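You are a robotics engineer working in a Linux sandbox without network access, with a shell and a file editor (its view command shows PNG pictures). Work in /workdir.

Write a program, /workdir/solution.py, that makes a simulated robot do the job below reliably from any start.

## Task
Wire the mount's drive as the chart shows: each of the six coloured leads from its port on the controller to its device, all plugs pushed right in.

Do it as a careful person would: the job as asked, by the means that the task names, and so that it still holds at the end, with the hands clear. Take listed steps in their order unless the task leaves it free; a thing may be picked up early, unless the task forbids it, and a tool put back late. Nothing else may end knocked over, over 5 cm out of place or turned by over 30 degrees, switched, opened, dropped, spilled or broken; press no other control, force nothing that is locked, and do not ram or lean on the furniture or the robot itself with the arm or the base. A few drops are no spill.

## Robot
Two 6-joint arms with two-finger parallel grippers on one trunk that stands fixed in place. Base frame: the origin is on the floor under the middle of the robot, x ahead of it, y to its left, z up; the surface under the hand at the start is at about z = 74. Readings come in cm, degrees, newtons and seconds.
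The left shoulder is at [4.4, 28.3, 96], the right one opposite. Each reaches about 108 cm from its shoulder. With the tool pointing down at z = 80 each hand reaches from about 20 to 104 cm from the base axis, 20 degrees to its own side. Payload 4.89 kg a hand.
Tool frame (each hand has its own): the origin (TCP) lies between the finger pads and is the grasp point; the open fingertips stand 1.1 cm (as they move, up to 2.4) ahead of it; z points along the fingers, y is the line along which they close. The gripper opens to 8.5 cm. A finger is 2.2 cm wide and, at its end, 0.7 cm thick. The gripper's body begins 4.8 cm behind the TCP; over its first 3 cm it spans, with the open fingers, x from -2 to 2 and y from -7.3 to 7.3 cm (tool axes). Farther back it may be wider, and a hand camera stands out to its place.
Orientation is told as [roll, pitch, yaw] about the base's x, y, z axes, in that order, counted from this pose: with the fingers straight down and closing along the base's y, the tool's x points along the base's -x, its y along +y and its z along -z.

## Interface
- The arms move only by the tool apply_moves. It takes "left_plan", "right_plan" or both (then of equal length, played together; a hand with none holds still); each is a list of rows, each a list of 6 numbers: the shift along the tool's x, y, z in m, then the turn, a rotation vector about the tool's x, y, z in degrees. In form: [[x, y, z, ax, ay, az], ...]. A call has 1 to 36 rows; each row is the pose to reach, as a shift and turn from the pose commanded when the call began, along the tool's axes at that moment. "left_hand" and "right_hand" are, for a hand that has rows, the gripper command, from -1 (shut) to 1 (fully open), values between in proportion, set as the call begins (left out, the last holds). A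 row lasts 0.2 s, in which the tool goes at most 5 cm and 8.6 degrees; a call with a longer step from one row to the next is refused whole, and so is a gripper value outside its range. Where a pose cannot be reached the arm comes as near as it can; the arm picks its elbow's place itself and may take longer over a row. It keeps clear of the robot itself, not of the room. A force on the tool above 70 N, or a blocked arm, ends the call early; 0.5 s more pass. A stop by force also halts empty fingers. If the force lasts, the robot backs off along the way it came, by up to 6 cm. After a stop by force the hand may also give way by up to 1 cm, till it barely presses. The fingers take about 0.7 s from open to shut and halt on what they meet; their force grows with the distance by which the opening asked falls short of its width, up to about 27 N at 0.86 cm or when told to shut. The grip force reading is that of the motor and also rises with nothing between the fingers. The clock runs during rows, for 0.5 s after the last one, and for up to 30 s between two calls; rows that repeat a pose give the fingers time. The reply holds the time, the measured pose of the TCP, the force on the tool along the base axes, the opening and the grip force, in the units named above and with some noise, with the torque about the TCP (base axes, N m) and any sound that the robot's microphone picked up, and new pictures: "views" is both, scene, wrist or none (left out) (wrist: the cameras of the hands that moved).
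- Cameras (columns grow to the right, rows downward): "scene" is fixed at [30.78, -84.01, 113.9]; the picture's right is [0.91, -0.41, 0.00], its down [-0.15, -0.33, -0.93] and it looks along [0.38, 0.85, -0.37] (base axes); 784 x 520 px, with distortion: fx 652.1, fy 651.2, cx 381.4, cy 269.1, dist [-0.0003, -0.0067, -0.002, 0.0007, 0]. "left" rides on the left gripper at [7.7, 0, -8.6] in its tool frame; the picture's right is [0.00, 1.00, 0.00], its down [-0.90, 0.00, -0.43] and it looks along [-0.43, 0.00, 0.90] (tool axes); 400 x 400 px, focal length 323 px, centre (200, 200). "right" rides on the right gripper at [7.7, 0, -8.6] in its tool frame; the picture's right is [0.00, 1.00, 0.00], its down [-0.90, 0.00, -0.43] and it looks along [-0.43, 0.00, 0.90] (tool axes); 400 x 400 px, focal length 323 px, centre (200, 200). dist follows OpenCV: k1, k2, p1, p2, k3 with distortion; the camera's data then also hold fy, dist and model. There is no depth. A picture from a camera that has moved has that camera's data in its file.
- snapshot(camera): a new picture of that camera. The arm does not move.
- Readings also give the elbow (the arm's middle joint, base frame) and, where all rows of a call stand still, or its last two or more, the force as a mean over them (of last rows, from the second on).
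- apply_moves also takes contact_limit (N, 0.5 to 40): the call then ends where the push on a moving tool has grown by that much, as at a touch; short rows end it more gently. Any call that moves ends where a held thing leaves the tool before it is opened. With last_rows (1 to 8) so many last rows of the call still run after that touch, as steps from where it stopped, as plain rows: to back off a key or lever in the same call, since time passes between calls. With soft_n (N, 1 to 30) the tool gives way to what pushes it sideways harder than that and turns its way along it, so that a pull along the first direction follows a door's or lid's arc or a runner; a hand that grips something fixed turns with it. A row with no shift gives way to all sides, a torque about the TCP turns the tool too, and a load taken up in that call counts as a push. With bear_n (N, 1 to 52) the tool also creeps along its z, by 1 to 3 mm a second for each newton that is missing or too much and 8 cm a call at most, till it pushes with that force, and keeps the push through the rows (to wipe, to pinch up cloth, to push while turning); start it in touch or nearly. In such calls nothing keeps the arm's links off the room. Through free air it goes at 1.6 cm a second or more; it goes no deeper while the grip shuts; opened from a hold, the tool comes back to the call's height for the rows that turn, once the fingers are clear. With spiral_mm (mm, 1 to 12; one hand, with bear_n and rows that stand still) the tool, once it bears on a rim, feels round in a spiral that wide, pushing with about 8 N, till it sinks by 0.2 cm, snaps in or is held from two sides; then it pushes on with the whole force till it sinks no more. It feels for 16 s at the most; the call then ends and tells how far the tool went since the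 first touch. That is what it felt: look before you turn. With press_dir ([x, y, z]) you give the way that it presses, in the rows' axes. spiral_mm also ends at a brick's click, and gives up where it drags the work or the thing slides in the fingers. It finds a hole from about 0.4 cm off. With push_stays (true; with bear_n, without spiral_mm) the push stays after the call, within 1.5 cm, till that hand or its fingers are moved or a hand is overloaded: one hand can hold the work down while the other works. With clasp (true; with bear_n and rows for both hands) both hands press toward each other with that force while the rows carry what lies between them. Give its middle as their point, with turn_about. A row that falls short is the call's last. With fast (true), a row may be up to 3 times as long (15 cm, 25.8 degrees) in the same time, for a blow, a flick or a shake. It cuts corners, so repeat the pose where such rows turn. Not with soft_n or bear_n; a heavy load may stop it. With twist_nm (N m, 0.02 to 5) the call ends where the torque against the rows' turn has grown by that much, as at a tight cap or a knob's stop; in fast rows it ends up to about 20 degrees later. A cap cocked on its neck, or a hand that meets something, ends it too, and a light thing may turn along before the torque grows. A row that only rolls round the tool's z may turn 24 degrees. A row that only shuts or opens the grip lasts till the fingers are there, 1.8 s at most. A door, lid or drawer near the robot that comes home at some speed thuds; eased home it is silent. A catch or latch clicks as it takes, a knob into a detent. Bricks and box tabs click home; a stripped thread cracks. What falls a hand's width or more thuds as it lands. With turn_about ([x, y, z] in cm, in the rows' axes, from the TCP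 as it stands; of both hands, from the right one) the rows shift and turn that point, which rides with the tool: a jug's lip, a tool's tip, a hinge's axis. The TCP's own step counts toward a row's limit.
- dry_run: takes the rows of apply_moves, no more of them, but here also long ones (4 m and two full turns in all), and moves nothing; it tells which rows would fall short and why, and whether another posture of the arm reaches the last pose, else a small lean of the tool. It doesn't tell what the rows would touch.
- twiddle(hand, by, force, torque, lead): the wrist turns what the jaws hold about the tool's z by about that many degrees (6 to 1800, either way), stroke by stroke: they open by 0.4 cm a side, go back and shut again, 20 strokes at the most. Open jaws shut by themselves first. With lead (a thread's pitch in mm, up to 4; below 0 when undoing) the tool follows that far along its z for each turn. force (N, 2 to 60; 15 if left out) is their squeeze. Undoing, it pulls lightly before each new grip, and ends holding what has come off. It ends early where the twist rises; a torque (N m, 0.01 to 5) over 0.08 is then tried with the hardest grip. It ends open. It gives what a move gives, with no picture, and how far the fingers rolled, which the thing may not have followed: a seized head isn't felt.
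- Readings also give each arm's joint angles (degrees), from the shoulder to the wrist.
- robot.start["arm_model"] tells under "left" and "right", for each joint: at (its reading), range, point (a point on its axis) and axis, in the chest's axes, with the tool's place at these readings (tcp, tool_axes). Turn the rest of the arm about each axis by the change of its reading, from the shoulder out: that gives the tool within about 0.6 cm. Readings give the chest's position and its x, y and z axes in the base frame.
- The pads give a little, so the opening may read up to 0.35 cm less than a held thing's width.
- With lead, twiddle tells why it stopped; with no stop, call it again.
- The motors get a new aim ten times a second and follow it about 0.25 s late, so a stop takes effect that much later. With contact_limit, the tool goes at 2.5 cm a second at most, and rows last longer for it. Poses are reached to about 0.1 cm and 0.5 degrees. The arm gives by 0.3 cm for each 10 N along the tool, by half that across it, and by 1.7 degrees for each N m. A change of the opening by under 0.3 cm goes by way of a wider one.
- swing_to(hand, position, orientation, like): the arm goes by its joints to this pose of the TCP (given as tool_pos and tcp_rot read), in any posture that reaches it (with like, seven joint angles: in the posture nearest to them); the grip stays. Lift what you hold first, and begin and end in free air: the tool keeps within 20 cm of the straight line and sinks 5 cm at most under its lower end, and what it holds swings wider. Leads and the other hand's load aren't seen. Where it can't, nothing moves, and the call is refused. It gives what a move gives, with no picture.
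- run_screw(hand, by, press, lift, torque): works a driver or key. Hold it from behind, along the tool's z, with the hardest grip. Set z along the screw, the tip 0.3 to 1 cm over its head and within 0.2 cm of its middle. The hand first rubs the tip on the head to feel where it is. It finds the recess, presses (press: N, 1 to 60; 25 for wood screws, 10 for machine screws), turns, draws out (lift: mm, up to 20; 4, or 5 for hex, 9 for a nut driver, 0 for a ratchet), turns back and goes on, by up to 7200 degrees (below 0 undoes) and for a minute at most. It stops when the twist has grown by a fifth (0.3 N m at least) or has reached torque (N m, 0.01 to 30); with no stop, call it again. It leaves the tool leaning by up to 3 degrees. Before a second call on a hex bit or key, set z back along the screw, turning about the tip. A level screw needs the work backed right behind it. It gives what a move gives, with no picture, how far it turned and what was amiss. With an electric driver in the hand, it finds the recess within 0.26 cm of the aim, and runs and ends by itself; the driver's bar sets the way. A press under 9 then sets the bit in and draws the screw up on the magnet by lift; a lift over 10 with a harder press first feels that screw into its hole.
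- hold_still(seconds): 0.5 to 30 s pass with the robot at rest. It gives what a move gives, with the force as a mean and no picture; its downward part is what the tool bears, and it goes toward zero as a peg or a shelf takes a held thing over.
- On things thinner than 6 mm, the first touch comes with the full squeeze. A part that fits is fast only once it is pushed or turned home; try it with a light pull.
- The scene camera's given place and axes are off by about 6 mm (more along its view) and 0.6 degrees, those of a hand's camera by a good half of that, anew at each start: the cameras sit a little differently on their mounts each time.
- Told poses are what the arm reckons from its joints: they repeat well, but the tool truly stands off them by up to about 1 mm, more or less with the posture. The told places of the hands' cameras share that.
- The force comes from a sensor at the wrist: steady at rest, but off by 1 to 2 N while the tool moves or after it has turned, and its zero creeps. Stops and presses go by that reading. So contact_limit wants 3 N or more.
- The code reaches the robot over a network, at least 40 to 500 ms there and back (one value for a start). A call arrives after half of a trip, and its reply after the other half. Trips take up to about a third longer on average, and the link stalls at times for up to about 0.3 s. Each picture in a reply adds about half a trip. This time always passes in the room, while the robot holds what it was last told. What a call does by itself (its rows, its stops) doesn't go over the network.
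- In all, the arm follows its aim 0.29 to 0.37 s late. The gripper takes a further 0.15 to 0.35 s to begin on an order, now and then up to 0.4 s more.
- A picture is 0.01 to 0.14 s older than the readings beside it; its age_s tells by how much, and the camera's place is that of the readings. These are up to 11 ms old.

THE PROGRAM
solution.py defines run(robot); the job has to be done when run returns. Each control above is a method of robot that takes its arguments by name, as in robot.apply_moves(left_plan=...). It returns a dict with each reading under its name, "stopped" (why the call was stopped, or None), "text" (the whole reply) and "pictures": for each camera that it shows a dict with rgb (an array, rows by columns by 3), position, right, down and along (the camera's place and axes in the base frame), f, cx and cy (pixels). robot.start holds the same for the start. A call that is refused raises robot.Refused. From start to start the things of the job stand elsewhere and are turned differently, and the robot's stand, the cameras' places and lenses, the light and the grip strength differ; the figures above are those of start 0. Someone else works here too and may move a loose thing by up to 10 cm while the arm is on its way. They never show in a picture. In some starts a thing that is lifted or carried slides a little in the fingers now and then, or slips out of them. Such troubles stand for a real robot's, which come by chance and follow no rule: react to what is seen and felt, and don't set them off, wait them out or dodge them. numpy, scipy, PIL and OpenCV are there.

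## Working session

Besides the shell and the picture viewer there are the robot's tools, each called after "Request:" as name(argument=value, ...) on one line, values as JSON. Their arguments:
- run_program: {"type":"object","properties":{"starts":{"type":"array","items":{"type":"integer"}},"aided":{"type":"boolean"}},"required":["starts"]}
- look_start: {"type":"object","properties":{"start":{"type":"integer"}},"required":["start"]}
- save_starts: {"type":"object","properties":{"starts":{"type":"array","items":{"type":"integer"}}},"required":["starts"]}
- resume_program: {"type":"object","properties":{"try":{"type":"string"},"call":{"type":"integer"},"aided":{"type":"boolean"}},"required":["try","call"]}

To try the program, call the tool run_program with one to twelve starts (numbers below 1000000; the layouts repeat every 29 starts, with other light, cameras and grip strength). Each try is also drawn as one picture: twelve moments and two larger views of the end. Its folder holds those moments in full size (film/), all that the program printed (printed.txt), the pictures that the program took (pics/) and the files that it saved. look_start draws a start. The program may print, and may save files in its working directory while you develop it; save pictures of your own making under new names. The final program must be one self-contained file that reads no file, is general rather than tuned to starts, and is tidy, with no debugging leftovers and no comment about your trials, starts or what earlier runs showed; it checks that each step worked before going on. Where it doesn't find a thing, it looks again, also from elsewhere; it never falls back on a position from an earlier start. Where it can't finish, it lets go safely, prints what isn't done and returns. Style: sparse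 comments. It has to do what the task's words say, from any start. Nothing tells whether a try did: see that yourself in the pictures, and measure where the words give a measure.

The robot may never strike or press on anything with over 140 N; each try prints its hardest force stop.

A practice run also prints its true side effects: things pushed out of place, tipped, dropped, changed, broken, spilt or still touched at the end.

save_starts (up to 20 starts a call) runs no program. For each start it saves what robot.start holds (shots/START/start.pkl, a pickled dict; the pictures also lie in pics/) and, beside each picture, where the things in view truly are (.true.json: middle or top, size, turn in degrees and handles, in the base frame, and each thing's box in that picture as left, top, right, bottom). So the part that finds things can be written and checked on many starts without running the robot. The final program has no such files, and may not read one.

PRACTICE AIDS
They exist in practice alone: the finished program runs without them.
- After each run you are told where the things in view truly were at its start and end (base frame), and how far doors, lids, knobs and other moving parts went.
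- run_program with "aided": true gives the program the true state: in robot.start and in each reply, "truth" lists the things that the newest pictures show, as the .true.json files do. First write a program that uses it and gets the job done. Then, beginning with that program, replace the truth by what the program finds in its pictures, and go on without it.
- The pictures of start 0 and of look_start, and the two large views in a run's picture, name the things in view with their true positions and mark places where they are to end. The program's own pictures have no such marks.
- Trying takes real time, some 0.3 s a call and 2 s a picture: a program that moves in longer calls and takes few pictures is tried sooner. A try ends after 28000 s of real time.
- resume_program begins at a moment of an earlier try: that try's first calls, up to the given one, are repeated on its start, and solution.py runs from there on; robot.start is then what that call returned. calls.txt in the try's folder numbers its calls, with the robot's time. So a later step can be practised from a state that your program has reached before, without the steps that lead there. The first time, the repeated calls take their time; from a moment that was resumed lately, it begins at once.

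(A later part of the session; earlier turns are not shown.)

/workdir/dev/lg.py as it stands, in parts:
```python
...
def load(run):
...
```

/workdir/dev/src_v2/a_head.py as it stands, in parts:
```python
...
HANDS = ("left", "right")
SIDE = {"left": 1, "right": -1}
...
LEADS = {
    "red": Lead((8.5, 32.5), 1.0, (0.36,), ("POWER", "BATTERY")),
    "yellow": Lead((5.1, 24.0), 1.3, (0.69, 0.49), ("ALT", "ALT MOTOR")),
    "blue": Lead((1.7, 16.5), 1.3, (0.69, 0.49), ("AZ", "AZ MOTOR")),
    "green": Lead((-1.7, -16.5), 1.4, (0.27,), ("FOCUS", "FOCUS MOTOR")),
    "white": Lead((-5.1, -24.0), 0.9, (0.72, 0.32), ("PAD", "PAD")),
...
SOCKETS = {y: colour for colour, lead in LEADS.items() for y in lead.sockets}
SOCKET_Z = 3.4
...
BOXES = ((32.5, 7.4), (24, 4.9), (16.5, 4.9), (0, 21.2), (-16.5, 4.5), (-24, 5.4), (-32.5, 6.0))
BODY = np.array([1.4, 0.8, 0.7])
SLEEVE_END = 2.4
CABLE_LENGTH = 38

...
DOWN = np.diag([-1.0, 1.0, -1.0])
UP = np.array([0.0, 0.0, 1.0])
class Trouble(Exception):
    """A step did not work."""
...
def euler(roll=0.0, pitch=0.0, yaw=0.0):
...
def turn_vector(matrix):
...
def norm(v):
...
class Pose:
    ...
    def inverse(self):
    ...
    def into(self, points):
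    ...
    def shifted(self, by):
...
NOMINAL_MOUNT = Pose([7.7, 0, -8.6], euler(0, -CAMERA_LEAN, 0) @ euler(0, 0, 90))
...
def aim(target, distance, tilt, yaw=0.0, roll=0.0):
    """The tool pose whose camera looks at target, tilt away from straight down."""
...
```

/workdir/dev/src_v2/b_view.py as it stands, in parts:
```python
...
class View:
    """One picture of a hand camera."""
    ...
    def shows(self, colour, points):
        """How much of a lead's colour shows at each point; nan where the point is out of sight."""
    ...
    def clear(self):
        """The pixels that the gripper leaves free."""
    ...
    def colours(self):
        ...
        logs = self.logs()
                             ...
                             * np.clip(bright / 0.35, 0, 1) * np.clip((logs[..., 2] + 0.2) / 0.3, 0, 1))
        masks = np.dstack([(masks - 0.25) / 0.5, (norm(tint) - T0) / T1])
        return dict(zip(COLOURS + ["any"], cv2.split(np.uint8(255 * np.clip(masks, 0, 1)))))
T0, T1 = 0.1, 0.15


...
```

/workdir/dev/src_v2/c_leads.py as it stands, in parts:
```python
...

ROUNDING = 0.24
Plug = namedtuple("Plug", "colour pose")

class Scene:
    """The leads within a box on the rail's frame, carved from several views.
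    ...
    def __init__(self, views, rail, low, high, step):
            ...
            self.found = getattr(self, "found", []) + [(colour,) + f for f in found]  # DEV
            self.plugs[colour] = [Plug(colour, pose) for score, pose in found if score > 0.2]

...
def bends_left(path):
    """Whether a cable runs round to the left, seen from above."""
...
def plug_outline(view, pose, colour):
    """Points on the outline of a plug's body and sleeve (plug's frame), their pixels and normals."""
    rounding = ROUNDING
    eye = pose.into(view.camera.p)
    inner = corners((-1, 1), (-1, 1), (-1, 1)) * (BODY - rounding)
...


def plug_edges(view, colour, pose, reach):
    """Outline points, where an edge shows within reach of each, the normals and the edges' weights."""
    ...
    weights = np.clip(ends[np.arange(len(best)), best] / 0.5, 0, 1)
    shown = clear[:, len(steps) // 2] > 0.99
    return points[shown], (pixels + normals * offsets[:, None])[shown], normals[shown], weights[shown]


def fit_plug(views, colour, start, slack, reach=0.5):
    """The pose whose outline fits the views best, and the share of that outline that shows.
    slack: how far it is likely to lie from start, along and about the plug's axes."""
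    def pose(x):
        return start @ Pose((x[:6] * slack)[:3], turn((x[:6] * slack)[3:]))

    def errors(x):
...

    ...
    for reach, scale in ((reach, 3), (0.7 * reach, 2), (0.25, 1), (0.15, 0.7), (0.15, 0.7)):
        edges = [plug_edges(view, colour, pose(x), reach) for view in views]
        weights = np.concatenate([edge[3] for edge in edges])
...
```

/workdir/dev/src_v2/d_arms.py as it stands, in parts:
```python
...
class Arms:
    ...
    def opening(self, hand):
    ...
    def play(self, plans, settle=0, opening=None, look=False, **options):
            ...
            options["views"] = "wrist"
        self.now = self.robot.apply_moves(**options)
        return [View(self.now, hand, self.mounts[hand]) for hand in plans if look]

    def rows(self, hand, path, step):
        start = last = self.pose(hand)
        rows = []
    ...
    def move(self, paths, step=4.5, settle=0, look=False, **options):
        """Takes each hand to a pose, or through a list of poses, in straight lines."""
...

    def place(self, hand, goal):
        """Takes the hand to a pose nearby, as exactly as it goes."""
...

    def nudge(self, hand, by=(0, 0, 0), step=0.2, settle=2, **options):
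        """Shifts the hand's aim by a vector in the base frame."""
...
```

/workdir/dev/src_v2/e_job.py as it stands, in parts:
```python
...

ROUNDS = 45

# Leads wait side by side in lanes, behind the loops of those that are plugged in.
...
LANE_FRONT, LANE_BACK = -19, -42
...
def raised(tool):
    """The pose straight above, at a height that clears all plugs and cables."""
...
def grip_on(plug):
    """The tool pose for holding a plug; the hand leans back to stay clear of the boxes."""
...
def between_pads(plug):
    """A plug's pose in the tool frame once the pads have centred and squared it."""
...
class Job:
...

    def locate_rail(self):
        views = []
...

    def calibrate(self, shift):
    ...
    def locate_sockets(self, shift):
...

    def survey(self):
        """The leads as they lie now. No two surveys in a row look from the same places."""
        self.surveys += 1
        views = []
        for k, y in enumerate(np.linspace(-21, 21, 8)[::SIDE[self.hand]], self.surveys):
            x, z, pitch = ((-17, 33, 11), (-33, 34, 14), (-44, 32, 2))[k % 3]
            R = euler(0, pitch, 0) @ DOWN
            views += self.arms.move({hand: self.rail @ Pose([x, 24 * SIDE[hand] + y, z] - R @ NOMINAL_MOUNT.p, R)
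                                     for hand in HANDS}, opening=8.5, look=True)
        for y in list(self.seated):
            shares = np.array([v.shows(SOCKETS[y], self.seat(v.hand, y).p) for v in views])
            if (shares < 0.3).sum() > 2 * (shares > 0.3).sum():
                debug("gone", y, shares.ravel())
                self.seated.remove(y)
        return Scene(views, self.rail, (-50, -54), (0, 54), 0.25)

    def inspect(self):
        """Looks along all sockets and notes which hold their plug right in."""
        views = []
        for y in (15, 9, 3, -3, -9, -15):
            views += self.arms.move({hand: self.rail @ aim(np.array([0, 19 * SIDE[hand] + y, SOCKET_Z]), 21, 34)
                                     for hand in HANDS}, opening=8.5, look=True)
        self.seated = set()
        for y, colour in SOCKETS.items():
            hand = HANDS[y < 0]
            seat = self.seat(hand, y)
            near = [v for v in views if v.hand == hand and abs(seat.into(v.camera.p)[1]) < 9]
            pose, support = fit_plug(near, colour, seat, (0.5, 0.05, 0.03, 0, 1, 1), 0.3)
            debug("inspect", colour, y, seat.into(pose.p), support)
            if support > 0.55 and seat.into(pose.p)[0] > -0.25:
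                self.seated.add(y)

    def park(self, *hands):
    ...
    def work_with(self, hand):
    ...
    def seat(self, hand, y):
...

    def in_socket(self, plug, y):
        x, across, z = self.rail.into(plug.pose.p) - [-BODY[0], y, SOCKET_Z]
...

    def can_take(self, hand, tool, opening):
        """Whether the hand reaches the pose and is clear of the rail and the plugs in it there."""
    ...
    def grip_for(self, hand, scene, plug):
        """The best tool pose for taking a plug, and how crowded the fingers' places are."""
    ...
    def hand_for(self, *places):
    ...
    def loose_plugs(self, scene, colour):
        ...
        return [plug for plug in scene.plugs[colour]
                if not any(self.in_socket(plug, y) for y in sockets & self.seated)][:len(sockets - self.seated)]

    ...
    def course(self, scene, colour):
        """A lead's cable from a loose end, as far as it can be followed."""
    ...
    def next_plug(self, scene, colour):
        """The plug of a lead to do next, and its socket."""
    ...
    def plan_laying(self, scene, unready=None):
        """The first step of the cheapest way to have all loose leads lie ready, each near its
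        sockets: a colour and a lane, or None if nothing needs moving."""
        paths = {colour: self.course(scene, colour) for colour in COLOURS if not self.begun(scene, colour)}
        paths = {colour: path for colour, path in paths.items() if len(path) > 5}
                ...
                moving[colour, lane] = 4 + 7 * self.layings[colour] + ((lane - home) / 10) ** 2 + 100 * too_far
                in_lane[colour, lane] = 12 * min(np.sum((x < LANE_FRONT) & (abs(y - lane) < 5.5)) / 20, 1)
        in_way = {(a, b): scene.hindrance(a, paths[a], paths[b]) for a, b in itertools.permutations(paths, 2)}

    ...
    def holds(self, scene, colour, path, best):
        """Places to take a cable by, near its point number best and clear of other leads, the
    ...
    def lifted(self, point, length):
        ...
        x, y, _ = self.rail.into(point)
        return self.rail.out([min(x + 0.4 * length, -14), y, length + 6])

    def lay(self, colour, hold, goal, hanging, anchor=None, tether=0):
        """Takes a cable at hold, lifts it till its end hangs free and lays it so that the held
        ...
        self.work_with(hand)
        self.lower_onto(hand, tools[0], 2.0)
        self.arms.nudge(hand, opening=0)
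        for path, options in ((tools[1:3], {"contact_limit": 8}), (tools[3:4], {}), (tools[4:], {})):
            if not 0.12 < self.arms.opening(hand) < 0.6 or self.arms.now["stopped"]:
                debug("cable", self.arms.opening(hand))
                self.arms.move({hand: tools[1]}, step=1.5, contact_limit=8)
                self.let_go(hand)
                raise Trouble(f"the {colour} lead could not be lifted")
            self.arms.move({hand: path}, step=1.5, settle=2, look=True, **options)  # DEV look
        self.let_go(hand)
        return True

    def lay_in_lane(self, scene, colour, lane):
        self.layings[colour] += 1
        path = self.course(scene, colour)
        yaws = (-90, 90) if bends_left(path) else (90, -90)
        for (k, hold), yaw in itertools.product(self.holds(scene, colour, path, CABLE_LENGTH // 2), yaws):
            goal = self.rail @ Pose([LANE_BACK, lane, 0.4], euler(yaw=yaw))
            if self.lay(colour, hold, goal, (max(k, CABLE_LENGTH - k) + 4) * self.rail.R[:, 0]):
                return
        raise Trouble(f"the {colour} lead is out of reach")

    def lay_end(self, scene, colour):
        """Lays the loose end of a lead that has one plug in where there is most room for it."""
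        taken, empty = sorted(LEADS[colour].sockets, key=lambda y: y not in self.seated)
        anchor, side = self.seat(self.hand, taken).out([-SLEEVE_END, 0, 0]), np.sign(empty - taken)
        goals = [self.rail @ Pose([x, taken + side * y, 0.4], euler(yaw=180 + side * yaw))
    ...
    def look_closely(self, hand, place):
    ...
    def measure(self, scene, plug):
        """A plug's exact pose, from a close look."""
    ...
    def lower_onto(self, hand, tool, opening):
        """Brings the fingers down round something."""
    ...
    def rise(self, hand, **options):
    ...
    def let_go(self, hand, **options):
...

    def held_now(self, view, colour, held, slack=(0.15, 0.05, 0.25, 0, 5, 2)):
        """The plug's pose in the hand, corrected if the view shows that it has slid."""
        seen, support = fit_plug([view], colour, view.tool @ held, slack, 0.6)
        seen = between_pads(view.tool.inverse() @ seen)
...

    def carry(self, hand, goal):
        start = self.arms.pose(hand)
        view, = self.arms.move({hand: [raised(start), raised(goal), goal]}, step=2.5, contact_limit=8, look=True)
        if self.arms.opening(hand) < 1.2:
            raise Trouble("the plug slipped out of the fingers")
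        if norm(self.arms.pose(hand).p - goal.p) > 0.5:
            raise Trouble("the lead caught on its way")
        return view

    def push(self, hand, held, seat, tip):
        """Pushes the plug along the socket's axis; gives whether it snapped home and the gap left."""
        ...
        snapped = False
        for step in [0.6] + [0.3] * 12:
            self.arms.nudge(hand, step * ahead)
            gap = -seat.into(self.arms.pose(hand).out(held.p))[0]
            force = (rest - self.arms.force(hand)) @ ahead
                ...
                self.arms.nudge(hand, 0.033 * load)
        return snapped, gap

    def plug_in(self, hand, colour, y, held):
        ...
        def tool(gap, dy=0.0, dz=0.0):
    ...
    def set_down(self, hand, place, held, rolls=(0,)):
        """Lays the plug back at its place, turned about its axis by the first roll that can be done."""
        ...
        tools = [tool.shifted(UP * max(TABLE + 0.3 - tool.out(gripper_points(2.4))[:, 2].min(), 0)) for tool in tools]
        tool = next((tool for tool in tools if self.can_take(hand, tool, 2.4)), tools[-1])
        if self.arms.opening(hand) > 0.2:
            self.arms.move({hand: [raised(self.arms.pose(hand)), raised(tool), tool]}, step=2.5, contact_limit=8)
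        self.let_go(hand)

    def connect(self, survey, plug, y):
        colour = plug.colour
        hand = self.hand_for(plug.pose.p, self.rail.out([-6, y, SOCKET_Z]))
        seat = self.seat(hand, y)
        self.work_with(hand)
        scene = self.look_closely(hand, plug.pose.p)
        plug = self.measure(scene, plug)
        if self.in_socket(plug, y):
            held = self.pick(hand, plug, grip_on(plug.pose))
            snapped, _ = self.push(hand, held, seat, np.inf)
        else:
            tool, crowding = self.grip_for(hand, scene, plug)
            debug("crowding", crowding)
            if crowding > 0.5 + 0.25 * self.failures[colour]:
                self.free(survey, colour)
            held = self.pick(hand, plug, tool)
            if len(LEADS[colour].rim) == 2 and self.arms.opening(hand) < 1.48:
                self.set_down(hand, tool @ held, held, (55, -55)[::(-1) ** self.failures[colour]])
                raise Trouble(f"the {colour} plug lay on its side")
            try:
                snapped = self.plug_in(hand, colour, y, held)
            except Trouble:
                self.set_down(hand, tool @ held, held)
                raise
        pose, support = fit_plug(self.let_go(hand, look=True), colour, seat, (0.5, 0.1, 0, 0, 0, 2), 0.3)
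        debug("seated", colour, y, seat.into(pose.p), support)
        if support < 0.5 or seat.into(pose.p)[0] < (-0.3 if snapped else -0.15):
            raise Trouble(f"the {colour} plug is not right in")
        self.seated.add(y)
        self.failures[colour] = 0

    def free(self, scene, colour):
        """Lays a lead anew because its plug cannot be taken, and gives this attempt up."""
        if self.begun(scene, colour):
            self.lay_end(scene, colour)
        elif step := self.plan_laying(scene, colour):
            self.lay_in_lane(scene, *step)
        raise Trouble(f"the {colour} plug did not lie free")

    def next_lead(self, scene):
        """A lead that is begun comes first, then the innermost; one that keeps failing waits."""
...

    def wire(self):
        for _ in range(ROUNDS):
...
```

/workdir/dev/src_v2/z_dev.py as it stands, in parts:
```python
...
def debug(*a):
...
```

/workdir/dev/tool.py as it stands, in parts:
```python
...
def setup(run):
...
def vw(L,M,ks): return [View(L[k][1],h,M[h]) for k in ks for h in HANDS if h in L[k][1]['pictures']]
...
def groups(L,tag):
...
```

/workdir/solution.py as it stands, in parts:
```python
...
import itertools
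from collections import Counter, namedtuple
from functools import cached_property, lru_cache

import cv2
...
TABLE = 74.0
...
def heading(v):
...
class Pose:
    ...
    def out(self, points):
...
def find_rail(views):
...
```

```bash
cd /workdir && python3 - <<'EOF'
import re
def sub(f, a, b, n=1):
    s=open(f).read(); assert s.count(a)>=1, (f,a); 
    assert n!=1 or s.count(a)==1,(f,a,s.count(a))
    open(f,'w').write(s.replace(a,b))
B,C,D,E='src/b_view.py','src/c_leads.py','src/d_arms.py','src/e_job.py'
sub(B,'(norm(tint) - T0) / T1','(norm(tint) - 0.15) / 0.2')
sub(B,'T0, T1 = 0.1, 0.15\n','')
sub(C,'if score > 0.2]','if score > 0.28]')
sub(C,'    rounding = ROUNDING\n','')
s=open(C).read(); s=re.sub(r'\brounding\b','ROUNDING',s); open(C,'w').write(s)
sub(C,'ROUNDING = 0.24\n','')
sub('src/a_head.py','BODY = np.array([1.4, 0.8, 0.7])\n','BODY = np.array([1.4, 0.8, 0.7])\nROUNDING = 0.24\n')
sub(C,'def plug_edges(view, colour, pose, reach):','def plug_edges(view, colour, pose, reach, front):')
sub(C,'    shown = clear[:, len(steps) // 2] > 0.99\n','    shown = (clear[:, len(steps) // 2] > 0.99) & (points[:, 0] < front)\n')
sub(C,'def fit_plug(views, colour, start, slack, reach=0.5):','def fit_plug(views, colour, start, slack, reach=0.5, front=np.inf):')
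sub(C,'''    slack: how far it is likely to lie from start, along and about the plug's axes."""''','''    slack: how far it is likely to lie from start, along and about the plug's axes.
    front: the outline counts up to this x."""''')
sub(C,'plug_edges(view, colour, pose(x), reach) for','plug_edges(view, colour, pose(x), reach, front) for')
s=open(C).read().rstrip('\n')
s+='''


def gap_at(views, colour, seat):
    """How far a plug stands out of its seat; inf if none shows there. The box mirrors its front."""
    fits = [fit_plug(views, colour, seat @ Pose([-gap, 0, 0]), (0.5, 0.08, 0.02, 0, 1, 1.5), 0.3, 0.6)
            for gap in (0, 0.5, 1)]
    pose, support = max(fits, key=lambda fit: fit[1])
    gap_at.support = support  # DEV
    return -seat.into(pose.p)[0] if support > 0.55 else np.inf


'''
open(C,'w').write(s)
EOF
sh build.sh; cd dev; cat > t_gap.py <<'EOF'
from tool import *
A,B,N=[],[],[]
for run in sorted(glob.glob('/workdir/runs/012_*')):
    run=run.split('/')[-1];L,M,RL=setup(run)
    for l in open(f'/workdir/runs/{run}/log.txt'):
        w=l.split()
        if w[1]=='seated':
            k=int(w[0][1:-1]);v=vw(L,M,[k]);y=float(w[3])
            g=gap_at(v,w[2],RL[v[0].hand]@Pose([-1.4,y,3.4]));A.append((g,gap_at.support,run[9:],k,w[2]))
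    V=vw(L,M,groups(L,'inspect')[-1]);V0=vw(L,M,groups(L,'locate_sockets')[-1])
    for y,c in SOCKETS.items():
        h=HANDS[y<0];seat=RL[h]@Pose([-1.4,y,3.4])
        for VV,O in ((V,B),(V0,N)):
            near=[v for v in VV if v.hand==h and abs(seat.into(v.camera.p)[1])<9]
            g=gap_at(near,c,seat);O.append((g,gap_at.support,run[9:],y,c))
f=lambda a:'%.2f/%.2f %s:%s%s'%(a[0],a[1],a[2],a[3],a[4][0])
for X in (A,B,N):
    X.sort();print('gap',*map(f,X[:4]),'..',f(X[len(X)//2]),'..',*map(f,X[-4:]))
    X.sort(key=lambda a:a[1]);print('sup',*map(f,X[:4]),'..',*map(f,X[-2:]))
EOF
time python3 t_gap.py
```

```text
gap -0.14/0.96 21:150b -0.13/1.00 5:179b -0.12/1.00 9:296g -0.12/1.00 24:420p .. -0.06/1.00 9:403w .. 0.02/1.00 17:333y 0.03/1.00 9:207y 0.06/1.00 21:292r 0.10/0.99 17:196b
sup -0.10/0.86 4:329g -0.05/0.91 13:222y -0.02/0.92 17:388r -0.05/0.92 24:476y .. 0.03/1.00 9:207y 0.06/1.00 21:292r
gap -0.12/0.86 9:-32.5p -0.12/0.95 21:-32.5p -0.11/0.89 17:-32.5p -0.10/0.87 13:-16.5g .. -0.04/0.98 29:32.5r .. 0.04/1.00 24:5.1y 0.04/0.94 17:1.7b 0.04/0.93 13:8.5r 0.05/0.93 21:-8.5p
sup -0.03/0.83 28:16.5b -0.12/0.86 9:-32.5p -0.04/0.86 29:8.5r -0.06/0.86 4:-32.5p .. 0.02/1.00 17:-5.1w 0.04/1.00 24:5.1y
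gap inf/0.00 13:-32.5p inf/0.00 13:-24.0w inf/0.00 13:-16.5g inf/0.00 13:-8.5p .. inf/0.00 28:-32.5p .. inf/0.00 9:8.5r inf/0.00 9:16.5b inf/0.00 9:24.0y inf/0.00 9:32.5r
sup inf/0.00 13:-32.5p inf/0.00 13:-24.0w inf/0.00 13:-16.5g inf/0.00 13:-8.5p .. inf/0.00 9:24.0y inf/0.00 9:32.5r
real	0m24.440s
user	0m24.148s
sys	0m0.456s
```

```bash
cd /workdir && python3 - <<'EOF'
import re
def sub(f, a, b, n=1):
    s=open(f).read(); assert s.count(a)>=1, (f,a); 
    assert n!=1 or s.count(a)==1,(f,a,s.count(a))
    open(f,'w').write(s.replace(a,b))
def method(f,name,new):
    s=open(f).read()
    m=re.search(r'    def %s\(.*?(?=\n    def |\n\ndef |\Z)'%name,s,re.S); assert m,name
    open(f,'w').write(s[:m.start()]+new.strip('\n')+'\n'+s[m.end():])
B,C,D,E='src/b_view.py','src/c_leads.py','src/d_arms.py','src/e_job.py'
sub(D,'''        self.now = self.robot.apply_moves(**options)
''','''        try:
            self.now = self.robot.apply_moves(**options)
        except self.robot.Refused as refusal:
            raise Trouble(f"a move was refused: {refusal}") from refusal
''')
sub(D,'''    def place(self, hand, goal):''','''    def ease(self, hand, path, step, **options):
        """Goes through poses till something resists. The force reading drifts as the hand turns."""
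        spin = max(norm(turn_vector(self.pose(hand).R.T @ goal.R)) for goal in path)
        return self.move({hand: path}, step, contact_limit=8 + 0.1 * spin, **options)

    def place(self, hand, goal):''')
method(E,'survey','''
    def survey(self):
        """The leads as they lie now. No two surveys in a row look from the same places."""
        self.surveys += 1
        views = []
        for k, y in enumerate(np.linspace(-24, 24, 9)[::SIDE[self.hand]], self.surveys):
            x, z, pitch = ((-21, 33, 2), (-33, 34, 14), (-44, 32, 2))[k % 3]
            R = euler(0, pitch, 0) @ DOWN
            views += self.arms.move({hand: self.rail @ Pose([x, 24 * SIDE[hand] + y, z] - R @ NOMINAL_MOUNT.p, R)
                                     for hand in HANDS}, opening=8.5, look=True)
        for y in sorted(self.seated):
            shares = np.array([v.shows(SOCKETS[y], self.seat(v.hand, y).p) for v in views])
            if (shares < 0.3).sum() > 2 * (shares > 0.3).sum():
                debug("gone", y, shares.ravel())
                self.secure(y)
        return Scene(views, self.rail, (-50, -56), (0, 56), 0.25)
''')
method(E,'inspect','''
    def inspect(self):
        """Looks along all sockets and sees to those whose plug is not right in."""
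        views = []
        for y in (15, 9, 3, -3, -9, -15):
            views += self.arms.move({hand: self.rail @ aim(np.array([0, 19 * SIDE[hand] + y, SOCKET_Z]), 21, 34)
                                     for hand in HANDS}, opening=8.5, look=True)
        for y, colour in SOCKETS.items():
            hand = HANDS[y < 0]
            seat = self.seat(hand, y)
            near = [v for v in views if v.hand == hand and abs(seat.into(v.camera.p)[1]) < 9]
            debug("inspect", colour, y, min(gap_at(near, colour, seat), 9.), gap_at.support)
            if gap_at(near, colour, seat) > RIGHT_IN:
                self.secure(y)
''')
method(E,'in_socket','''
    def at_socket(self, plug, y):
        x, across, z = self.rail.into(plug.pose.p) - [-BODY[0], y, SOCKET_Z]
        return x > -2.5 and abs(across) < 1.5 and abs(z) < 1.5
''')
method(E,'begun','''
    def begun(self, colour):
        return not self.seated.isdisjoint(LEADS[colour].sockets)
''')
s=open(E).read().replace('self.in_socket','self.at_socket').replace('self.begun(scene, colour)','self.begun(colour)'); open(E,'w').write(s)
sub(E,'abs(y - lane) < 5.5','abs(y - lane) < 6')
sub(E,'y, length + 6])','y, length + 2])')
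sub(E,'ROUNDS = 45\n','ROUNDS = 60\nRIGHT_IN = 0.2\n')
sub(E,'''        for path, options in ((tools[1:3], {"contact_limit": 8}), (tools[3:4], {}), (tools[4:], {})):
            if not 0.12 < self.arms.opening(hand) < 0.6 or self.arms.now["stopped"]:
                debug("cable", self.arms.opening(hand))
                self.arms.move({hand: tools[1]}, step=1.5, contact_limit=8)
                self.let_go(hand)
                raise Trouble(f"the {colour} lead could not be lifted")
            self.arms.move({hand: path}, step=1.5, settle=2, look=True, **options)  # DEV look
''','''        for path, options in ((tools[1:3], {"contact_limit": 8}), (tools[3:4], {}), (tools[4:], {})):
            if not 0.12 < self.arms.opening(hand) < 0.6 or self.arms.now["stopped"]:
                debug("cable", self.arms.opening(hand))
                self.put_back(hand, tools[0].shifted(UP))
                raise Trouble(f"the {colour} lead could not be lifted")
            self.arms.move({hand: path}, step=1.5, settle=2, look=True, **options)  # DEV look
''')
method(E,'lay_in_lane','''
    def lay_in_lane(self, scene, colour, lane):
        """Lays a lead by its middle; after the first time farther off that, to part its plugs."""
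        best = CABLE_LENGTH // 2 - min(3 * self.layings[colour], 6)
        self.layings[colour] += 1
        path = self.course(scene, colour)
        x, y, _ = self.rail.into(scene.points[colour]).mean(0)
        yaws = (-90, 90) if bends_left(path) else (90, -90)
        for (k, hold), yaw in itertools.product(self.holds(scene, colour, path, best), yaws):
            goal = self.rail @ Pose([LANE_BACK, lane, 0.4], euler(yaw=yaw))
            if self.lay(colour, hold, goal, (max(k, CABLE_LENGTH - k) + 4) * self.rail.R[:, 0]):
                return
        raise Trouble(f"the {colour} lead is out of reach")
''')
EOF
cd dev; grep -h "\] lay \|\] plan" ../runs/012_start28/log.txt | cut -c1-200 | head -24; python3 tv.py 012_start28:95,105,115,135,156,175
```

```text
[26] plan 40.842 white>-31 purple>-43.5 blue>-6 green>-18.5 red>18.5 yellow>6 {'r': 45, 'y': 45, 'b': 45, 'g': 45, 'w': 45, 'p': 45} {'bp': 4.9, 'pb': 6.5}
[26] lay white right [[-27.3, -44.1, 0.3], [-42.0, -31.0, 0.4]] -48 -90 23.000
[43] plan 36.583 purple>-43.5 blue>-6 green>-18.5 red>18.5 yellow>6 {'r': 45, 'y': 45, 'b': 45, 'g': 45, 'w': 2.8, 'p': 45} {'bp': 4.5, 'pb': 5.9}
[43] lay purple right [[-25.1, -15.8, 0.8], [-42.0, -43.5, 0.4]] -36 -90 28.000
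[61] plan 27.678 green>-6 blue>6 red>18.5 yellow>31 {'r': 45, 'y': 45, 'b': 45, 'g': 45, 'w': 2.8, 'p': 5.9} {}
[61] lay green right [[-26.4, 2.9, 0.2], [-42.0, -6.0, 0.4]] 92 90 23.000
[78] plan 23.613 blue>6 red>18.5 yellow>31 {'r': 45, 'y': 45, 'b': 45, 'g': 0.1, 'w': 2.8, 'p': 5.9} {}
[78] lay blue right [[-21.0, -23.2, 0.1], [-42.0, 6.0, 0.4]] -26 -90 23.000
[95] plan 30.754 blue>6 red>18.5 yellow>31 {'r': 45, 'y': 45, 'b': 45, 'g': 0.1, 'w': 2.8, 'p': 6.0} {}
[95] lay blue left [[-42.3, 6.5, 0.3], [-42.0, 6.0, 0.4]] -94 -90 23.000
[112] plan 42.803 blue>6 purple>-18.5 red>18.5 yellow>31 {'r': 45, 'y': 45, 'b': 45, 'g': 0.1, 'w': 2.8, 'p': 45} {}
[112] lay blue left [[-42.0, 4.8, 0.6], [-42.0, 6.0, 0.4]] -62 -90 23.000
[129] plan 19.709 red>18.5 yellow>31 {'r': 45, 'y': 45, 'b': 0.1, 'g': 0.1, 'w': 2.8, 'p': 6.0} {}
[129] lay red left [[-28.0, 20.0, 0.0], [-42.0, 18.5, 0.4]] -84 -90 23.000
[146] plan 15.616 yellow>31 {'r': 0.1, 'y': 45, 'b': 0.1, 'g': 0.1, 'w': 2.7, 'p': 5.9} {}
[146] lay yellow left [[-33.2, 35.1, 0.3], [-42.0, 31.0, 0.4]] 74 90 23.000
[163] plan 16.961 purple>-18.5 {'r': 0.0, 'y': 2.9, 'b': 0.1, 'g': 0.1, 'w': 2.8, 'p': 45} {}
[163] lay purple right [[-40.8, -39.6, 0.1], [-42.0, -18.5, 0.4]] 30 90 23.000
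[180] plan 5.955 {'r': 0.0, 'y': 2.9, 'b': 0.1, 'g': 0.1, 'w': 2.8, 'p': 0.1} {}
[238] plan 5.949 {'r': 0.0, 'y': 2.9, 'g': 0.1, 'w': 2.8, 'p': 0.1} {}
[295] plan 5.722 {'r': 0.0, 'y': 2.8, 'w': 2.8, 'p': 0.0} {}
[351] plan 5.693 {'y': 2.9, 'w': 2.8, 'p': 0.0} {}
[408] plan 5.777 {'y': 3.0, 'w': 2.8} {}
[464] plan 2.803 {'w': 2.8} {}
```

View /workdir/v/b.png

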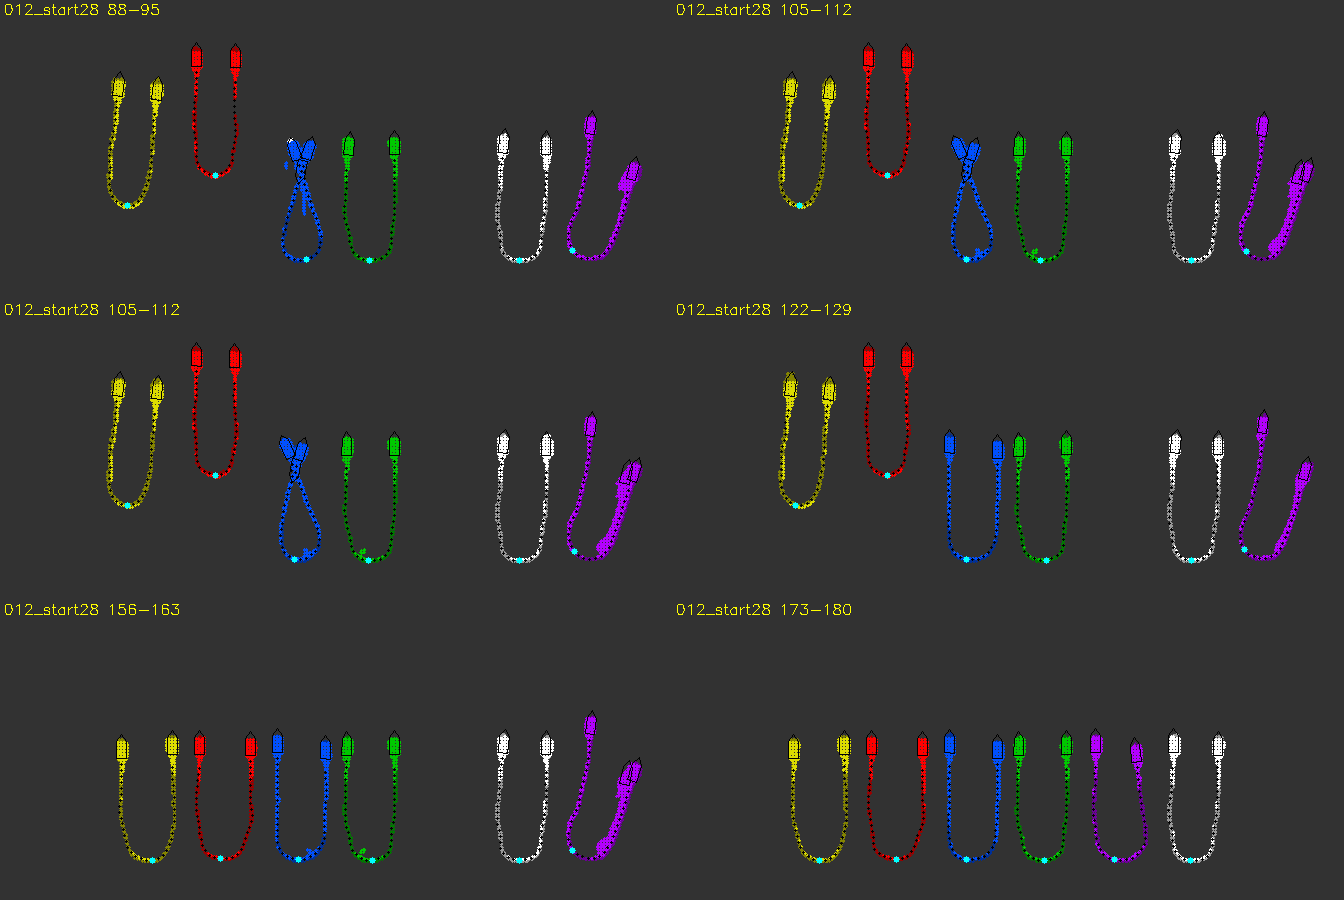

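```bash
cd /workdir && cat > dev/ed.py <<'EOF'
import re
def sub(f, a, b, n=1):
    s=open(f).read(); assert s.count(a)>=1, (f,a)
    assert n!=1 or s.count(a)==1,(f,a,s.count(a))
    open(f,'w').write(s.replace(a,b))
def method(f,name,new):
    s=open(f).read()
    m=re.search(r'^    def %s\(.*?(?=\n    def |\n\n\w|\Z)'%name,s,re.S|re.M); assert m,name
    tail=s[m.end():]
    open(f,'w').write(s[:m.start()]+new.strip('\n')+'\n'+tail)
A,B,C,D,E=['/workdir/src/'+n+'.py' for n in ('a_head','b_view','c_leads','d_arms','e_job')]
EOF
cd dev; python3 - <<'EOF'
from ed import *
method(E,'lay_in_lane','''
    def lay_in_lane(self, scene, colour, lane):
        """Lays a lead down by its middle; further tries take it off the middle, to part its plugs."""
        path, best = self.course(scene, colour), CABLE_LENGTH // 2 - 2 * (self.layings[colour] % 4)
        self.layings[colour] += 1
        side = 1 if bends_left(path) else -1
        for (k, hold), yaw in itertools.product(self.holds(scene, colour, path, best), (-90, 90)):
            lean = np.clip(1.5 * (CABLE_LENGTH / 2 - k), -3, 3)
            goal = self.rail @ Pose([LANE_BACK, lane - side * lean, 0.4], euler(yaw=side * yaw))
            if self.lay(colour, hold, goal, (max(k, CABLE_LENGTH - k) + 4) * self.rail.R[:, 0]):
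                return
        raise Trouble(f"the {colour} lead is out of reach")
''')
method(E,'pick','''
    def pick(self, hand, plug, tool):
        """Takes a plug and gives its pose in the hand."""
        self.lower_onto(hand, tool, 2.4)
        self.arms.nudge(hand, opening=0)
        debug("pick", self.arms.opening(hand))
        if not 1.28 < self.arms.opening(hand) < 1.66:
            self.let_go(hand)
            raise Trouble(f"the {plug.colour} plug was not gripped squarely")
        return between_pads(self.arms.pose(hand).inverse() @ plug.pose)
''')
EOF
python3 - <<'EOF'
import sys; sys.path.insert(0,'/workdir/dev')
from tool import *
L=load('012_start29')
for k in range(130,150):
    t,r=L[k]; h='left' if 'left_plan' in r['args'] else 'right'
    print(k,t,r[h+'_tool_pos'],r[h+'_tcp_rot'],r[h+'_opening'],r.get(h+'_mean force'),len(r['args'][h+'_plan']),r['t'], (Rotation.from_matrix(View(r,h,NOMINAL_MOUNT).tool.R@DOWN).as_euler('xyz',degrees=True) if r['pictures'] else ''))
EOF
```

```text
130 work_with/park [52.04, -47.93, 99.92] [0.4, 0.0, 0.2] 8.53 None 10 449.2 
131 connect/look_closely [52.51, 3.97, 84.26] [-0.2, -9.5, -45.0] 8.49 [0.42, -0.26, -0.71] 11 452.3 [ -0.18  -9.49 -45.07]
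132 connect/look_closely [49.05, 2.35, 84.98] [0.2, -19.9, -0.4] 8.49 [0.45, 1.54, -0.58] 8 454.9 [  0.18 -19.98  -0.43]
133 connect/look_closely [52.61, 0.53, 84.05] [-0.2, -9.5, 45.0] 8.49 [0.08, 1.4, -0.09] 8 457.6 [-0.22 -9.5  44.99]
134 connect/look_closely [58.82, 2.22, 86.51] [-0.1, -4.7, 0.0] 8.49 [-0.15, 0.32, 0.01] 8 460.2 [-0.11 -4.74 -0.02]
135 pick/lower_onto [53.92, 2.0, 80.77] [0.2, -12.1, 24.5] 2.45 None 6 462.6 
136 pick/lower_onto [53.95, 2.03, 76.76] [0.2, -12.1, 24.4] 2.45 None 10 465.5 
137 connect/pick [53.94, 2.04, 76.77] [-0.3, -12.0, 24.5] 1.61 [-0.03, -0.13, 0.17] 3 467.4 [ -0.34 -12.03  24.52]
138 plug_in/carry [75.19, 17.91, 79.47] [-0.1, -11.9, -0.1] 1.61 [0.23, -0.5, 0.12] 20 485.0 [ -0.1  -11.88  -0.12]
139 plug_in/place [75.82, 18.08, 79.48] [-0.1, -11.9, -0.1] 1.61 [0.2, -0.51, -0.34] 4 486.9 
140 plug_in/place [75.82, 17.93, 79.36] [0.5, -12.2, -0.2] 1.61 [0.3, -0.45, -0.34] 3 488.3 
141 plug_in/place [75.94, 17.97, 79.48] [-0.3, -11.9, 0.0] 1.61 [0.2, -0.14, -0.38] 3 489.8 
142 plug_in/push [76.49, 17.99, 79.48] [-0.3, -11.9, 0.0] 1.61 [-1.04, -0.72, 0.45] 6 491.8 
143 plug_in/push [76.76, 18.02, 79.48] [-0.3, -11.8, -0.1] 1.61 [-2.61, -1.25, -0.08] 4 493.5 
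144 plug_in/push [76.99, 18.0, 79.51] [-0.2, -11.6, 0.0] 1.61 [-5.25, -0.16, -0.07] 4 495.2 
145 plug_in/push [77.13, 17.99, 79.53] [-0.2, -11.4, 0.0] 1.61 [-10.18, 0.11, 0.81] 4 496.9 
146 plug_in/push [77.44, 17.98, 79.5] [-0.3, -11.5, -0.1] 1.61 [-7.94, -0.77, 0.03] 4 498.5 
147 plug_in/push [77.58, 17.99, 79.52] [-0.2, -11.3, 0.0] 1.61 [-13.35, 0.46, 1.12] 4 500.2 
148 plug_in/push [77.56, 17.99, 79.5] [-0.3, -11.7, 0.0] 1.61 [-0.21, -1.11, -3.46] 5 502.0 
149 plug_in/push [77.56, 17.99, 79.49] [-0.3, -11.9, 0.0] 1.61 [-0.29, -0.63, -1.13] 3 503.5 
```

```bash
cd /workdir/dev; python3 - <<'EOF'
from ed import *
sub(A,'from collections import Counter, namedtuple\n','from collections import Counter, namedtuple\nfrom contextlib import suppress\n')
sub(E,'RIGHT_IN = 0.2\n','RIGHT_IN = 0.15\nON_CABLE, ON_PLUG = (0.12, 0.6), (1.28, 1.66)\n')
method(E,'locate_rail','''
    def locate_rail(self, x, z, tilt):
        views = []
        for y in (10, -5, -20):
            views += self.arms.move({hand: Pose([x, y + 22 * SIDE[hand], z], euler(0, -tilt, 0) @ DOWN)
                                     for hand in HANDS}, opening=8.5, look=True)
        self.rail, quality = find_rail(views)
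        debug("rough", self.rail.p, heading(self.rail.R[:, 0]), quality)
        if quality < 0.45:
            raise Trouble("the controller and the devices were not found")
''')
sub(E,'''    def survey(self):''','''    def get_bearings(self):
        for x, z, tilt, shift in ((58, 103, 22, 0), (54, 106, 20, 2), (62, 103, 28, -2), (48, 103, 15, 4)):
            try:
                self.locate_rail(x, z, tilt)
                self.calibrate(shift)
                self.locate_sockets(shift)
                return
            except Trouble as trouble:
                print(f"Looking again: {trouble}.")
        raise Trouble("the sockets were not found from any place")

    def survey(self):''')
sub(E,'''        self.lower_onto(hand, tools[0], 2.0)
        self.arms.nudge(hand, opening=0)
        for path, options in ((tools[1:3], {"contact_limit": 8}), (tools[3:4], {}), (tools[4:], {})):
            if not 0.12 < self.arms.opening(hand) < 0.6 or self.arms.now["stopped"]:
                debug("cable", self.arms.opening(hand))
                self.put_back(hand, tools[0].shifted(UP))
                raise Trouble(f"the {colour} lead could not be lifted")
            self.arms.move({hand: path}, step=1.5, settle=2, look=True, **options)  # DEV look
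''','''        self.take(hand, tools[0], 2.0, ON_CABLE)
        for path, guard in ((tools[1:3], {"contact_limit": 8}), (tools[3:4], {}), (tools[4:], {})):
            guard["look"] = True  # DEV
            self.arms.move({hand: path}, step=1.5, settle=2, **guard)
            if self.arms.opening(hand) < ON_CABLE[0] or self.arms.now["stopped"]:
                debug("cable", self.arms.opening(hand))
                self.put_back(hand, tools[1])
                raise Trouble(f"the {colour} lead slipped or caught")
''')
method(E,'lower_onto','''
    def take(self, hand, tool, opening, widths):
        """Brings the fingers down round something and shuts them on it."""
        self.arms.move({hand: [raised(tool), tool.shifted(4 * UP)]}, opening=opening, settle=1)
        self.arms.move({hand: tool}, step=0.5, settle=1, contact_limit=6)
        if norm(self.arms.pose(hand).p - tool.p) > 0.3:
            self.rise(hand)
            raise Trouble("the fingers met something on their way down")
        self.arms.nudge(hand, opening=0)
        debug("take", self.arms.opening(hand))
        if not widths[0] < self.arms.opening(hand) < widths[1]:
            self.let_go(hand)
            raise Trouble("the fingers got no proper hold")
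''')
sub(E,'''    def held_now(self, view, colour, held, slack=(0.15, 0.05, 0.25, 0, 5, 2)):''','''    def put_back(self, hand, tool):
        """Takes what the hand still holds toward a pose, lowers it there and lets go."""
        if self.arms.opening(hand) > ON_CABLE[0]:
            self.arms.ease(hand, [raised(self.arms.pose(hand)), raised(tool)], 2.5)
            here = self.arms.pose(hand)
            self.arms.ease(hand, [Pose([*here.p[:2], tool.p[2]], here.R)], 2.5)
        self.let_go(hand)

    def held_now(self, view, colour, held):''')
sub(E,'view.tool @ held, slack, 0.6)','view.tool @ held, (0.15, 0.05, 0.25, 0, 5, 2), 0.6)')
method(E,'pick','''
    def pick(self, hand, plug, tool):
        """Takes the plug at this pose and gives its pose in the hand."""
        self.take(hand, tool, 2.4, ON_PLUG)
        return between_pads(self.arms.pose(hand).inverse() @ plug)
''')
method(E,'carry','''
    def carry(self, hand, goal):
        view, = self.arms.ease(hand, [raised(self.arms.pose(hand)), raised(goal), goal], 2.5, look=True)
        if self.arms.opening(hand) < ON_PLUG[0]:
            raise Trouble("the plug slipped out of the fingers")
        if norm(self.arms.pose(hand).p - goal.p) > 0.5:
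            raise Trouble("the lead caught on its way")
        return view
''')
sub(E,'''        for step in [0.6] + [0.3] * 12:
            self.arms.nudge(hand, step * ahead)
''','''        for _ in range(14):
            self.arms.nudge(hand, 0.3 * ahead)
''')
sub(E,'''                return snapped
            view, =''','''                return
            view, =''')
sub(E,'''        tool = next((tool for tool in tools if self.can_take(hand, tool, 2.4)), tools[-1])
        if self.arms.opening(hand) > 0.2:
            self.arms.move({hand: [raised(self.arms.pose(hand)), raised(tool), tool]}, step=2.5, contact_limit=8)
        self.let_go(hand)
''','''        self.put_back(hand, next((tool for tool in tools if self.can_take(hand, tool, 2.4)), tools[-1]))
''')
method(E,'connect','''
    def connect(self, survey, plug, y):
        """Takes a loose plug to the socket at y; gives whether it then shows right in."""
        colour = plug.colour
        hand = self.hand_for(plug.pose.p, self.rail.out([-6, y, SOCKET_Z]))
        self.work_with(hand)
        scene = self.look_closely(hand, plug.pose.p)
        plug = self.measure(scene, plug)
        tool, crowding = self.grip_for(hand, scene, plug)
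        debug("crowding", crowding)
        if crowding > 0.5 + 0.25 * self.failures[colour]:
            self.free(survey, colour)
        held = self.pick(hand, plug.pose, tool)
        if len(LEADS[colour].rim) == 2 and self.arms.opening(hand) < BODY[1] + BODY[2]:
            self.set_down(hand, tool @ held, held, (55, -55)[::(-1) ** self.failures[colour]])
            raise Trouble(f"the {colour} plug lay on its side")
        try:
            self.plug_in(hand, colour, y, held)
        except Trouble:
            self.set_down(hand, tool @ held, held)
            raise
        views = self.let_go(hand, look=True)
        debug("seated", colour, y, min(gap_at(views, colour, self.seat(hand, y)), 9.), gap_at.support)
        return gap_at(views, colour, self.seat(hand, y)) < RIGHT_IN

    def secure(self, y):
        """Looks closely at a socket, pushes a plug home that is partly in, and gives whether one is right in."""
        hand = self.hand_for(self.rail.out([-6, y, SOCKET_Z]))
        seat = self.seat(hand, y)
        self.work_with(hand)
        for pushes in range(3):
            views = [self.arms.move({hand: self.rail @ aim(np.array([0, y + aside, SOCKET_Z]), 21, tilt)},
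                                    opening=8.5, look=True)[0] for aside, tilt in ((-4, 45), (4, 38), (0, 28))]
            gap = gap_at(views, SOCKETS[y], seat)
            debug("secure", y, min(gap, 9.), gap_at.support)
            if gap < RIGHT_IN + 0.05 * pushes:
                return True
            if gap == np.inf:
                break
            plug = seat @ Pose([-gap, 0, 0])
            with suppress(Trouble):
                self.push(hand, self.pick(hand, plug, grip_on(plug)), seat, np.inf)
                self.let_go(hand)
        return False
''')
sub(E,'''            if (shares < 0.3).sum() > 2 * (shares > 0.3).sum():
                debug("gone", y, shares.ravel())
                self.secure(y)
''','''            if (shares < 0.3).sum() > 2 * (shares > 0.3).sum() and not self.secure(y):
                debug("gone", y, shares.ravel())
                self.seated.remove(y)
''')
sub(E,'''            if gap_at(near, colour, seat) > RIGHT_IN:
                self.secure(y)
''','''            if gap_at(near, colour, seat) < RIGHT_IN or self.secure(y):
                self.seated.add(y)
            else:
                self.seated.discard(y)
''')
sub(E,'''Looks along all sockets and sees to those whose plug is not right in.''','''Looks along all sockets and notes which hold their plug right in.''')
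s=open(E).read()
s=s[:s.index('    def wire(self):')]+'''    def advance(self, scene, colour):
        """Gets one more plug of a lead in."""
        if self.failures[colour] % 3 == 2:
            self.free(scene, colour)
        plug, y = self.next_plug(scene, colour)
        right_in = not self.at_socket(plug, y) and self.connect(scene, plug, y)
        if not (right_in or self.secure(y)):
            raise Trouble(f"the {colour} plug is not right in")
        self.seated.add(y)
        self.failures[colour] = 0

    def wire(self):
        for _ in range(ROUNDS):
            scene = self.survey()
            colour = self.next_lead(scene)
            try:
                if step := not self.begun(colour) and self.plan_laying(scene):
                    colour, lane = step
                    self.lay_in_lane(scene, colour, lane)
                else:
                    self.advance(scene, colour)
            except Trouble as trouble:
                debug("TROUBLE", trouble)
                print(f"Trying anew: {trouble}.")
                self.failures[colour] += 1
            if len(self.seated) == len(SOCKETS):
                self.inspect()
            if len(self.seated) == len(SOCKETS):
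                return
        self.inspect()

    def withdraw(self):
        for hand in HANDS:
            if self.arms.opening(hand) < ON_PLUG[1]:
                here = self.arms.pose(hand)
                self.put_back(hand, Pose([*here.p[:2], TABLE + 4], here.R))
        self.park(*HANDS)

    def report(self):
        for colour, lead in LEADS.items():
            for y, name, kind in zip(lead.sockets, lead.names, ("port", "device")):
                if y not in self.seated:
                    print(f"Not done: the {colour} lead is not plugged into the {kind} {name}.")
        print(f"{len(self.seated)} of {len(SOCKETS)} plugs are right in.")


def run(robot):
    job = Job(robot)
    try:
        job.get_bearings()
        job.wire()
    except Trouble as trouble:
        print(f"Giving up: {trouble}.")
    finally:
        with suppress(Trouble):
            job.withdraw()
        job.report()
'''
open(E,'w').write(s)
EOF
cd ..; cat > build.sh <<'EOF'
cd /workdir
if [ "$1" = final ]; then
python3 - <<'PY'
import re,glob
parts=[open(f).read().strip('\n') for f in sorted(glob.glob('src/[a-e]_*.py'))]
s='\n\n\n'.join(parts)+'\n'
s=''.join(l for l in s.splitlines(True) if not l.lstrip().startswith('debug(') and '# DEV' not in l)
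open('solution.py','w').write(s)
PY
else
for f in src/[a-e]_*.py src/z_dev.py $1; do cat $f; echo; echo; done > solution.py
fi
python3 -c "import solution"
EOF
sh build.sh final; python3 -m pyflakes solution.py; awk 'length>120' solution.py; sh build.sh; sed -n '/def plug_in/,/def connect/p' src/e_job.py; grep -h "held\|slip\|cable" runs/008_start0/log.txt runs/006_start0/log.txt | head -40
```

```text
        found = [(v, y, find_rim(v, pose(x), y, LEADS[colour].rim, reach)) for v in views for y, colour in SOCKETS.items()]
                and all(norm(paths[colour][:, None, :2] - paths[other][:, :2]).min() > 0.7 for other in paths if other != colour)
                options.append((0.1 * max(map(abs, turns)) - min(reach_left(hand, tool) for tool in tools), hand, tools))
        fits = [fit_plug(scene.views, plug.colour, starts[0] @ Pose([0, 0, 0], euler(roll)), (0.5, 0.5, 0.5, 25, 20, 15))
    def plug_in(self, hand, colour, y, held):
        seat, tip = self.seat(hand, y), LEADS[colour].tip

        def tool(gap, dy=0.0, dz=0.0):
            return seat @ Pose([-gap, dy, dz]) @ held.inverse()

        view = self.carry(hand, tool(tip + 1))
        for dy, dz in ((0, 0), (0, 0.17), (0, -0.17), (0, 0.34), (0, -0.34), (0.15, 0), (-0.15, 0)):
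            held = self.held_now(view, colour, held)
            self.arms.place(hand, tool(tip + 0.35, dy, dz))
            snapped, gap = self.push(hand, held, seat, tip)
            if snapped or gap < tip - 0.6:
                return
            view, = self.arms.nudge(hand, -0.9 * seat.R[:, 0], look=True)
        raise Trouble(f"the {colour} plug did not go in")

    def set_down(self, hand, place, held, rolls=(0,)):
        """Lays the plug back at its place, turned about its axis by the first roll that can be done."""
        tools = [Pose(place.p + 0.2 * UP, place.R @ euler(roll)) @ held.inverse() for roll in (*rolls, 0)]
        tools = [tool.shifted(UP * max(TABLE + 0.3 - tool.out(gripper_points(2.4))[:, 2].min(), 0)) for tool in tools]
        self.put_back(hand, next((tool for tool in tools if self.can_take(hand, tool, 2.4)), tools[-1]))

    def connect(self, survey, plug, y):
[267]    ! plug_in/carry stopped in row 3 (right hand): the held thing left the tool; the commanded pose is now the measured one None []
[269] TROUBLE the plug slipped out of the fingers
in left 86.8 [77.62, 2.58, 79.61] [0.3, -8.7, 0.0] F [-8.19, 0.02, -0.18] T [-0.04, -0.1, 0.0] o 1.58 26.7 stopped in row 3 (left hand): it sank and bears again, or is held from two sides; the commanded pose is now the measured one {'the left tool went since the first touch': [0.75, -0.02, 0.12], 'heard': 'snap', 'stopped in row 3 (left hand)': 'it sank and bears again, or is held from two sides; the commanded pose is now the measured one'}
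stopped in row 3 (left hand): it sank and bears again, or is held from two sides; the commanded pose is now the measured one
python3.13: No module named pyflakes
```

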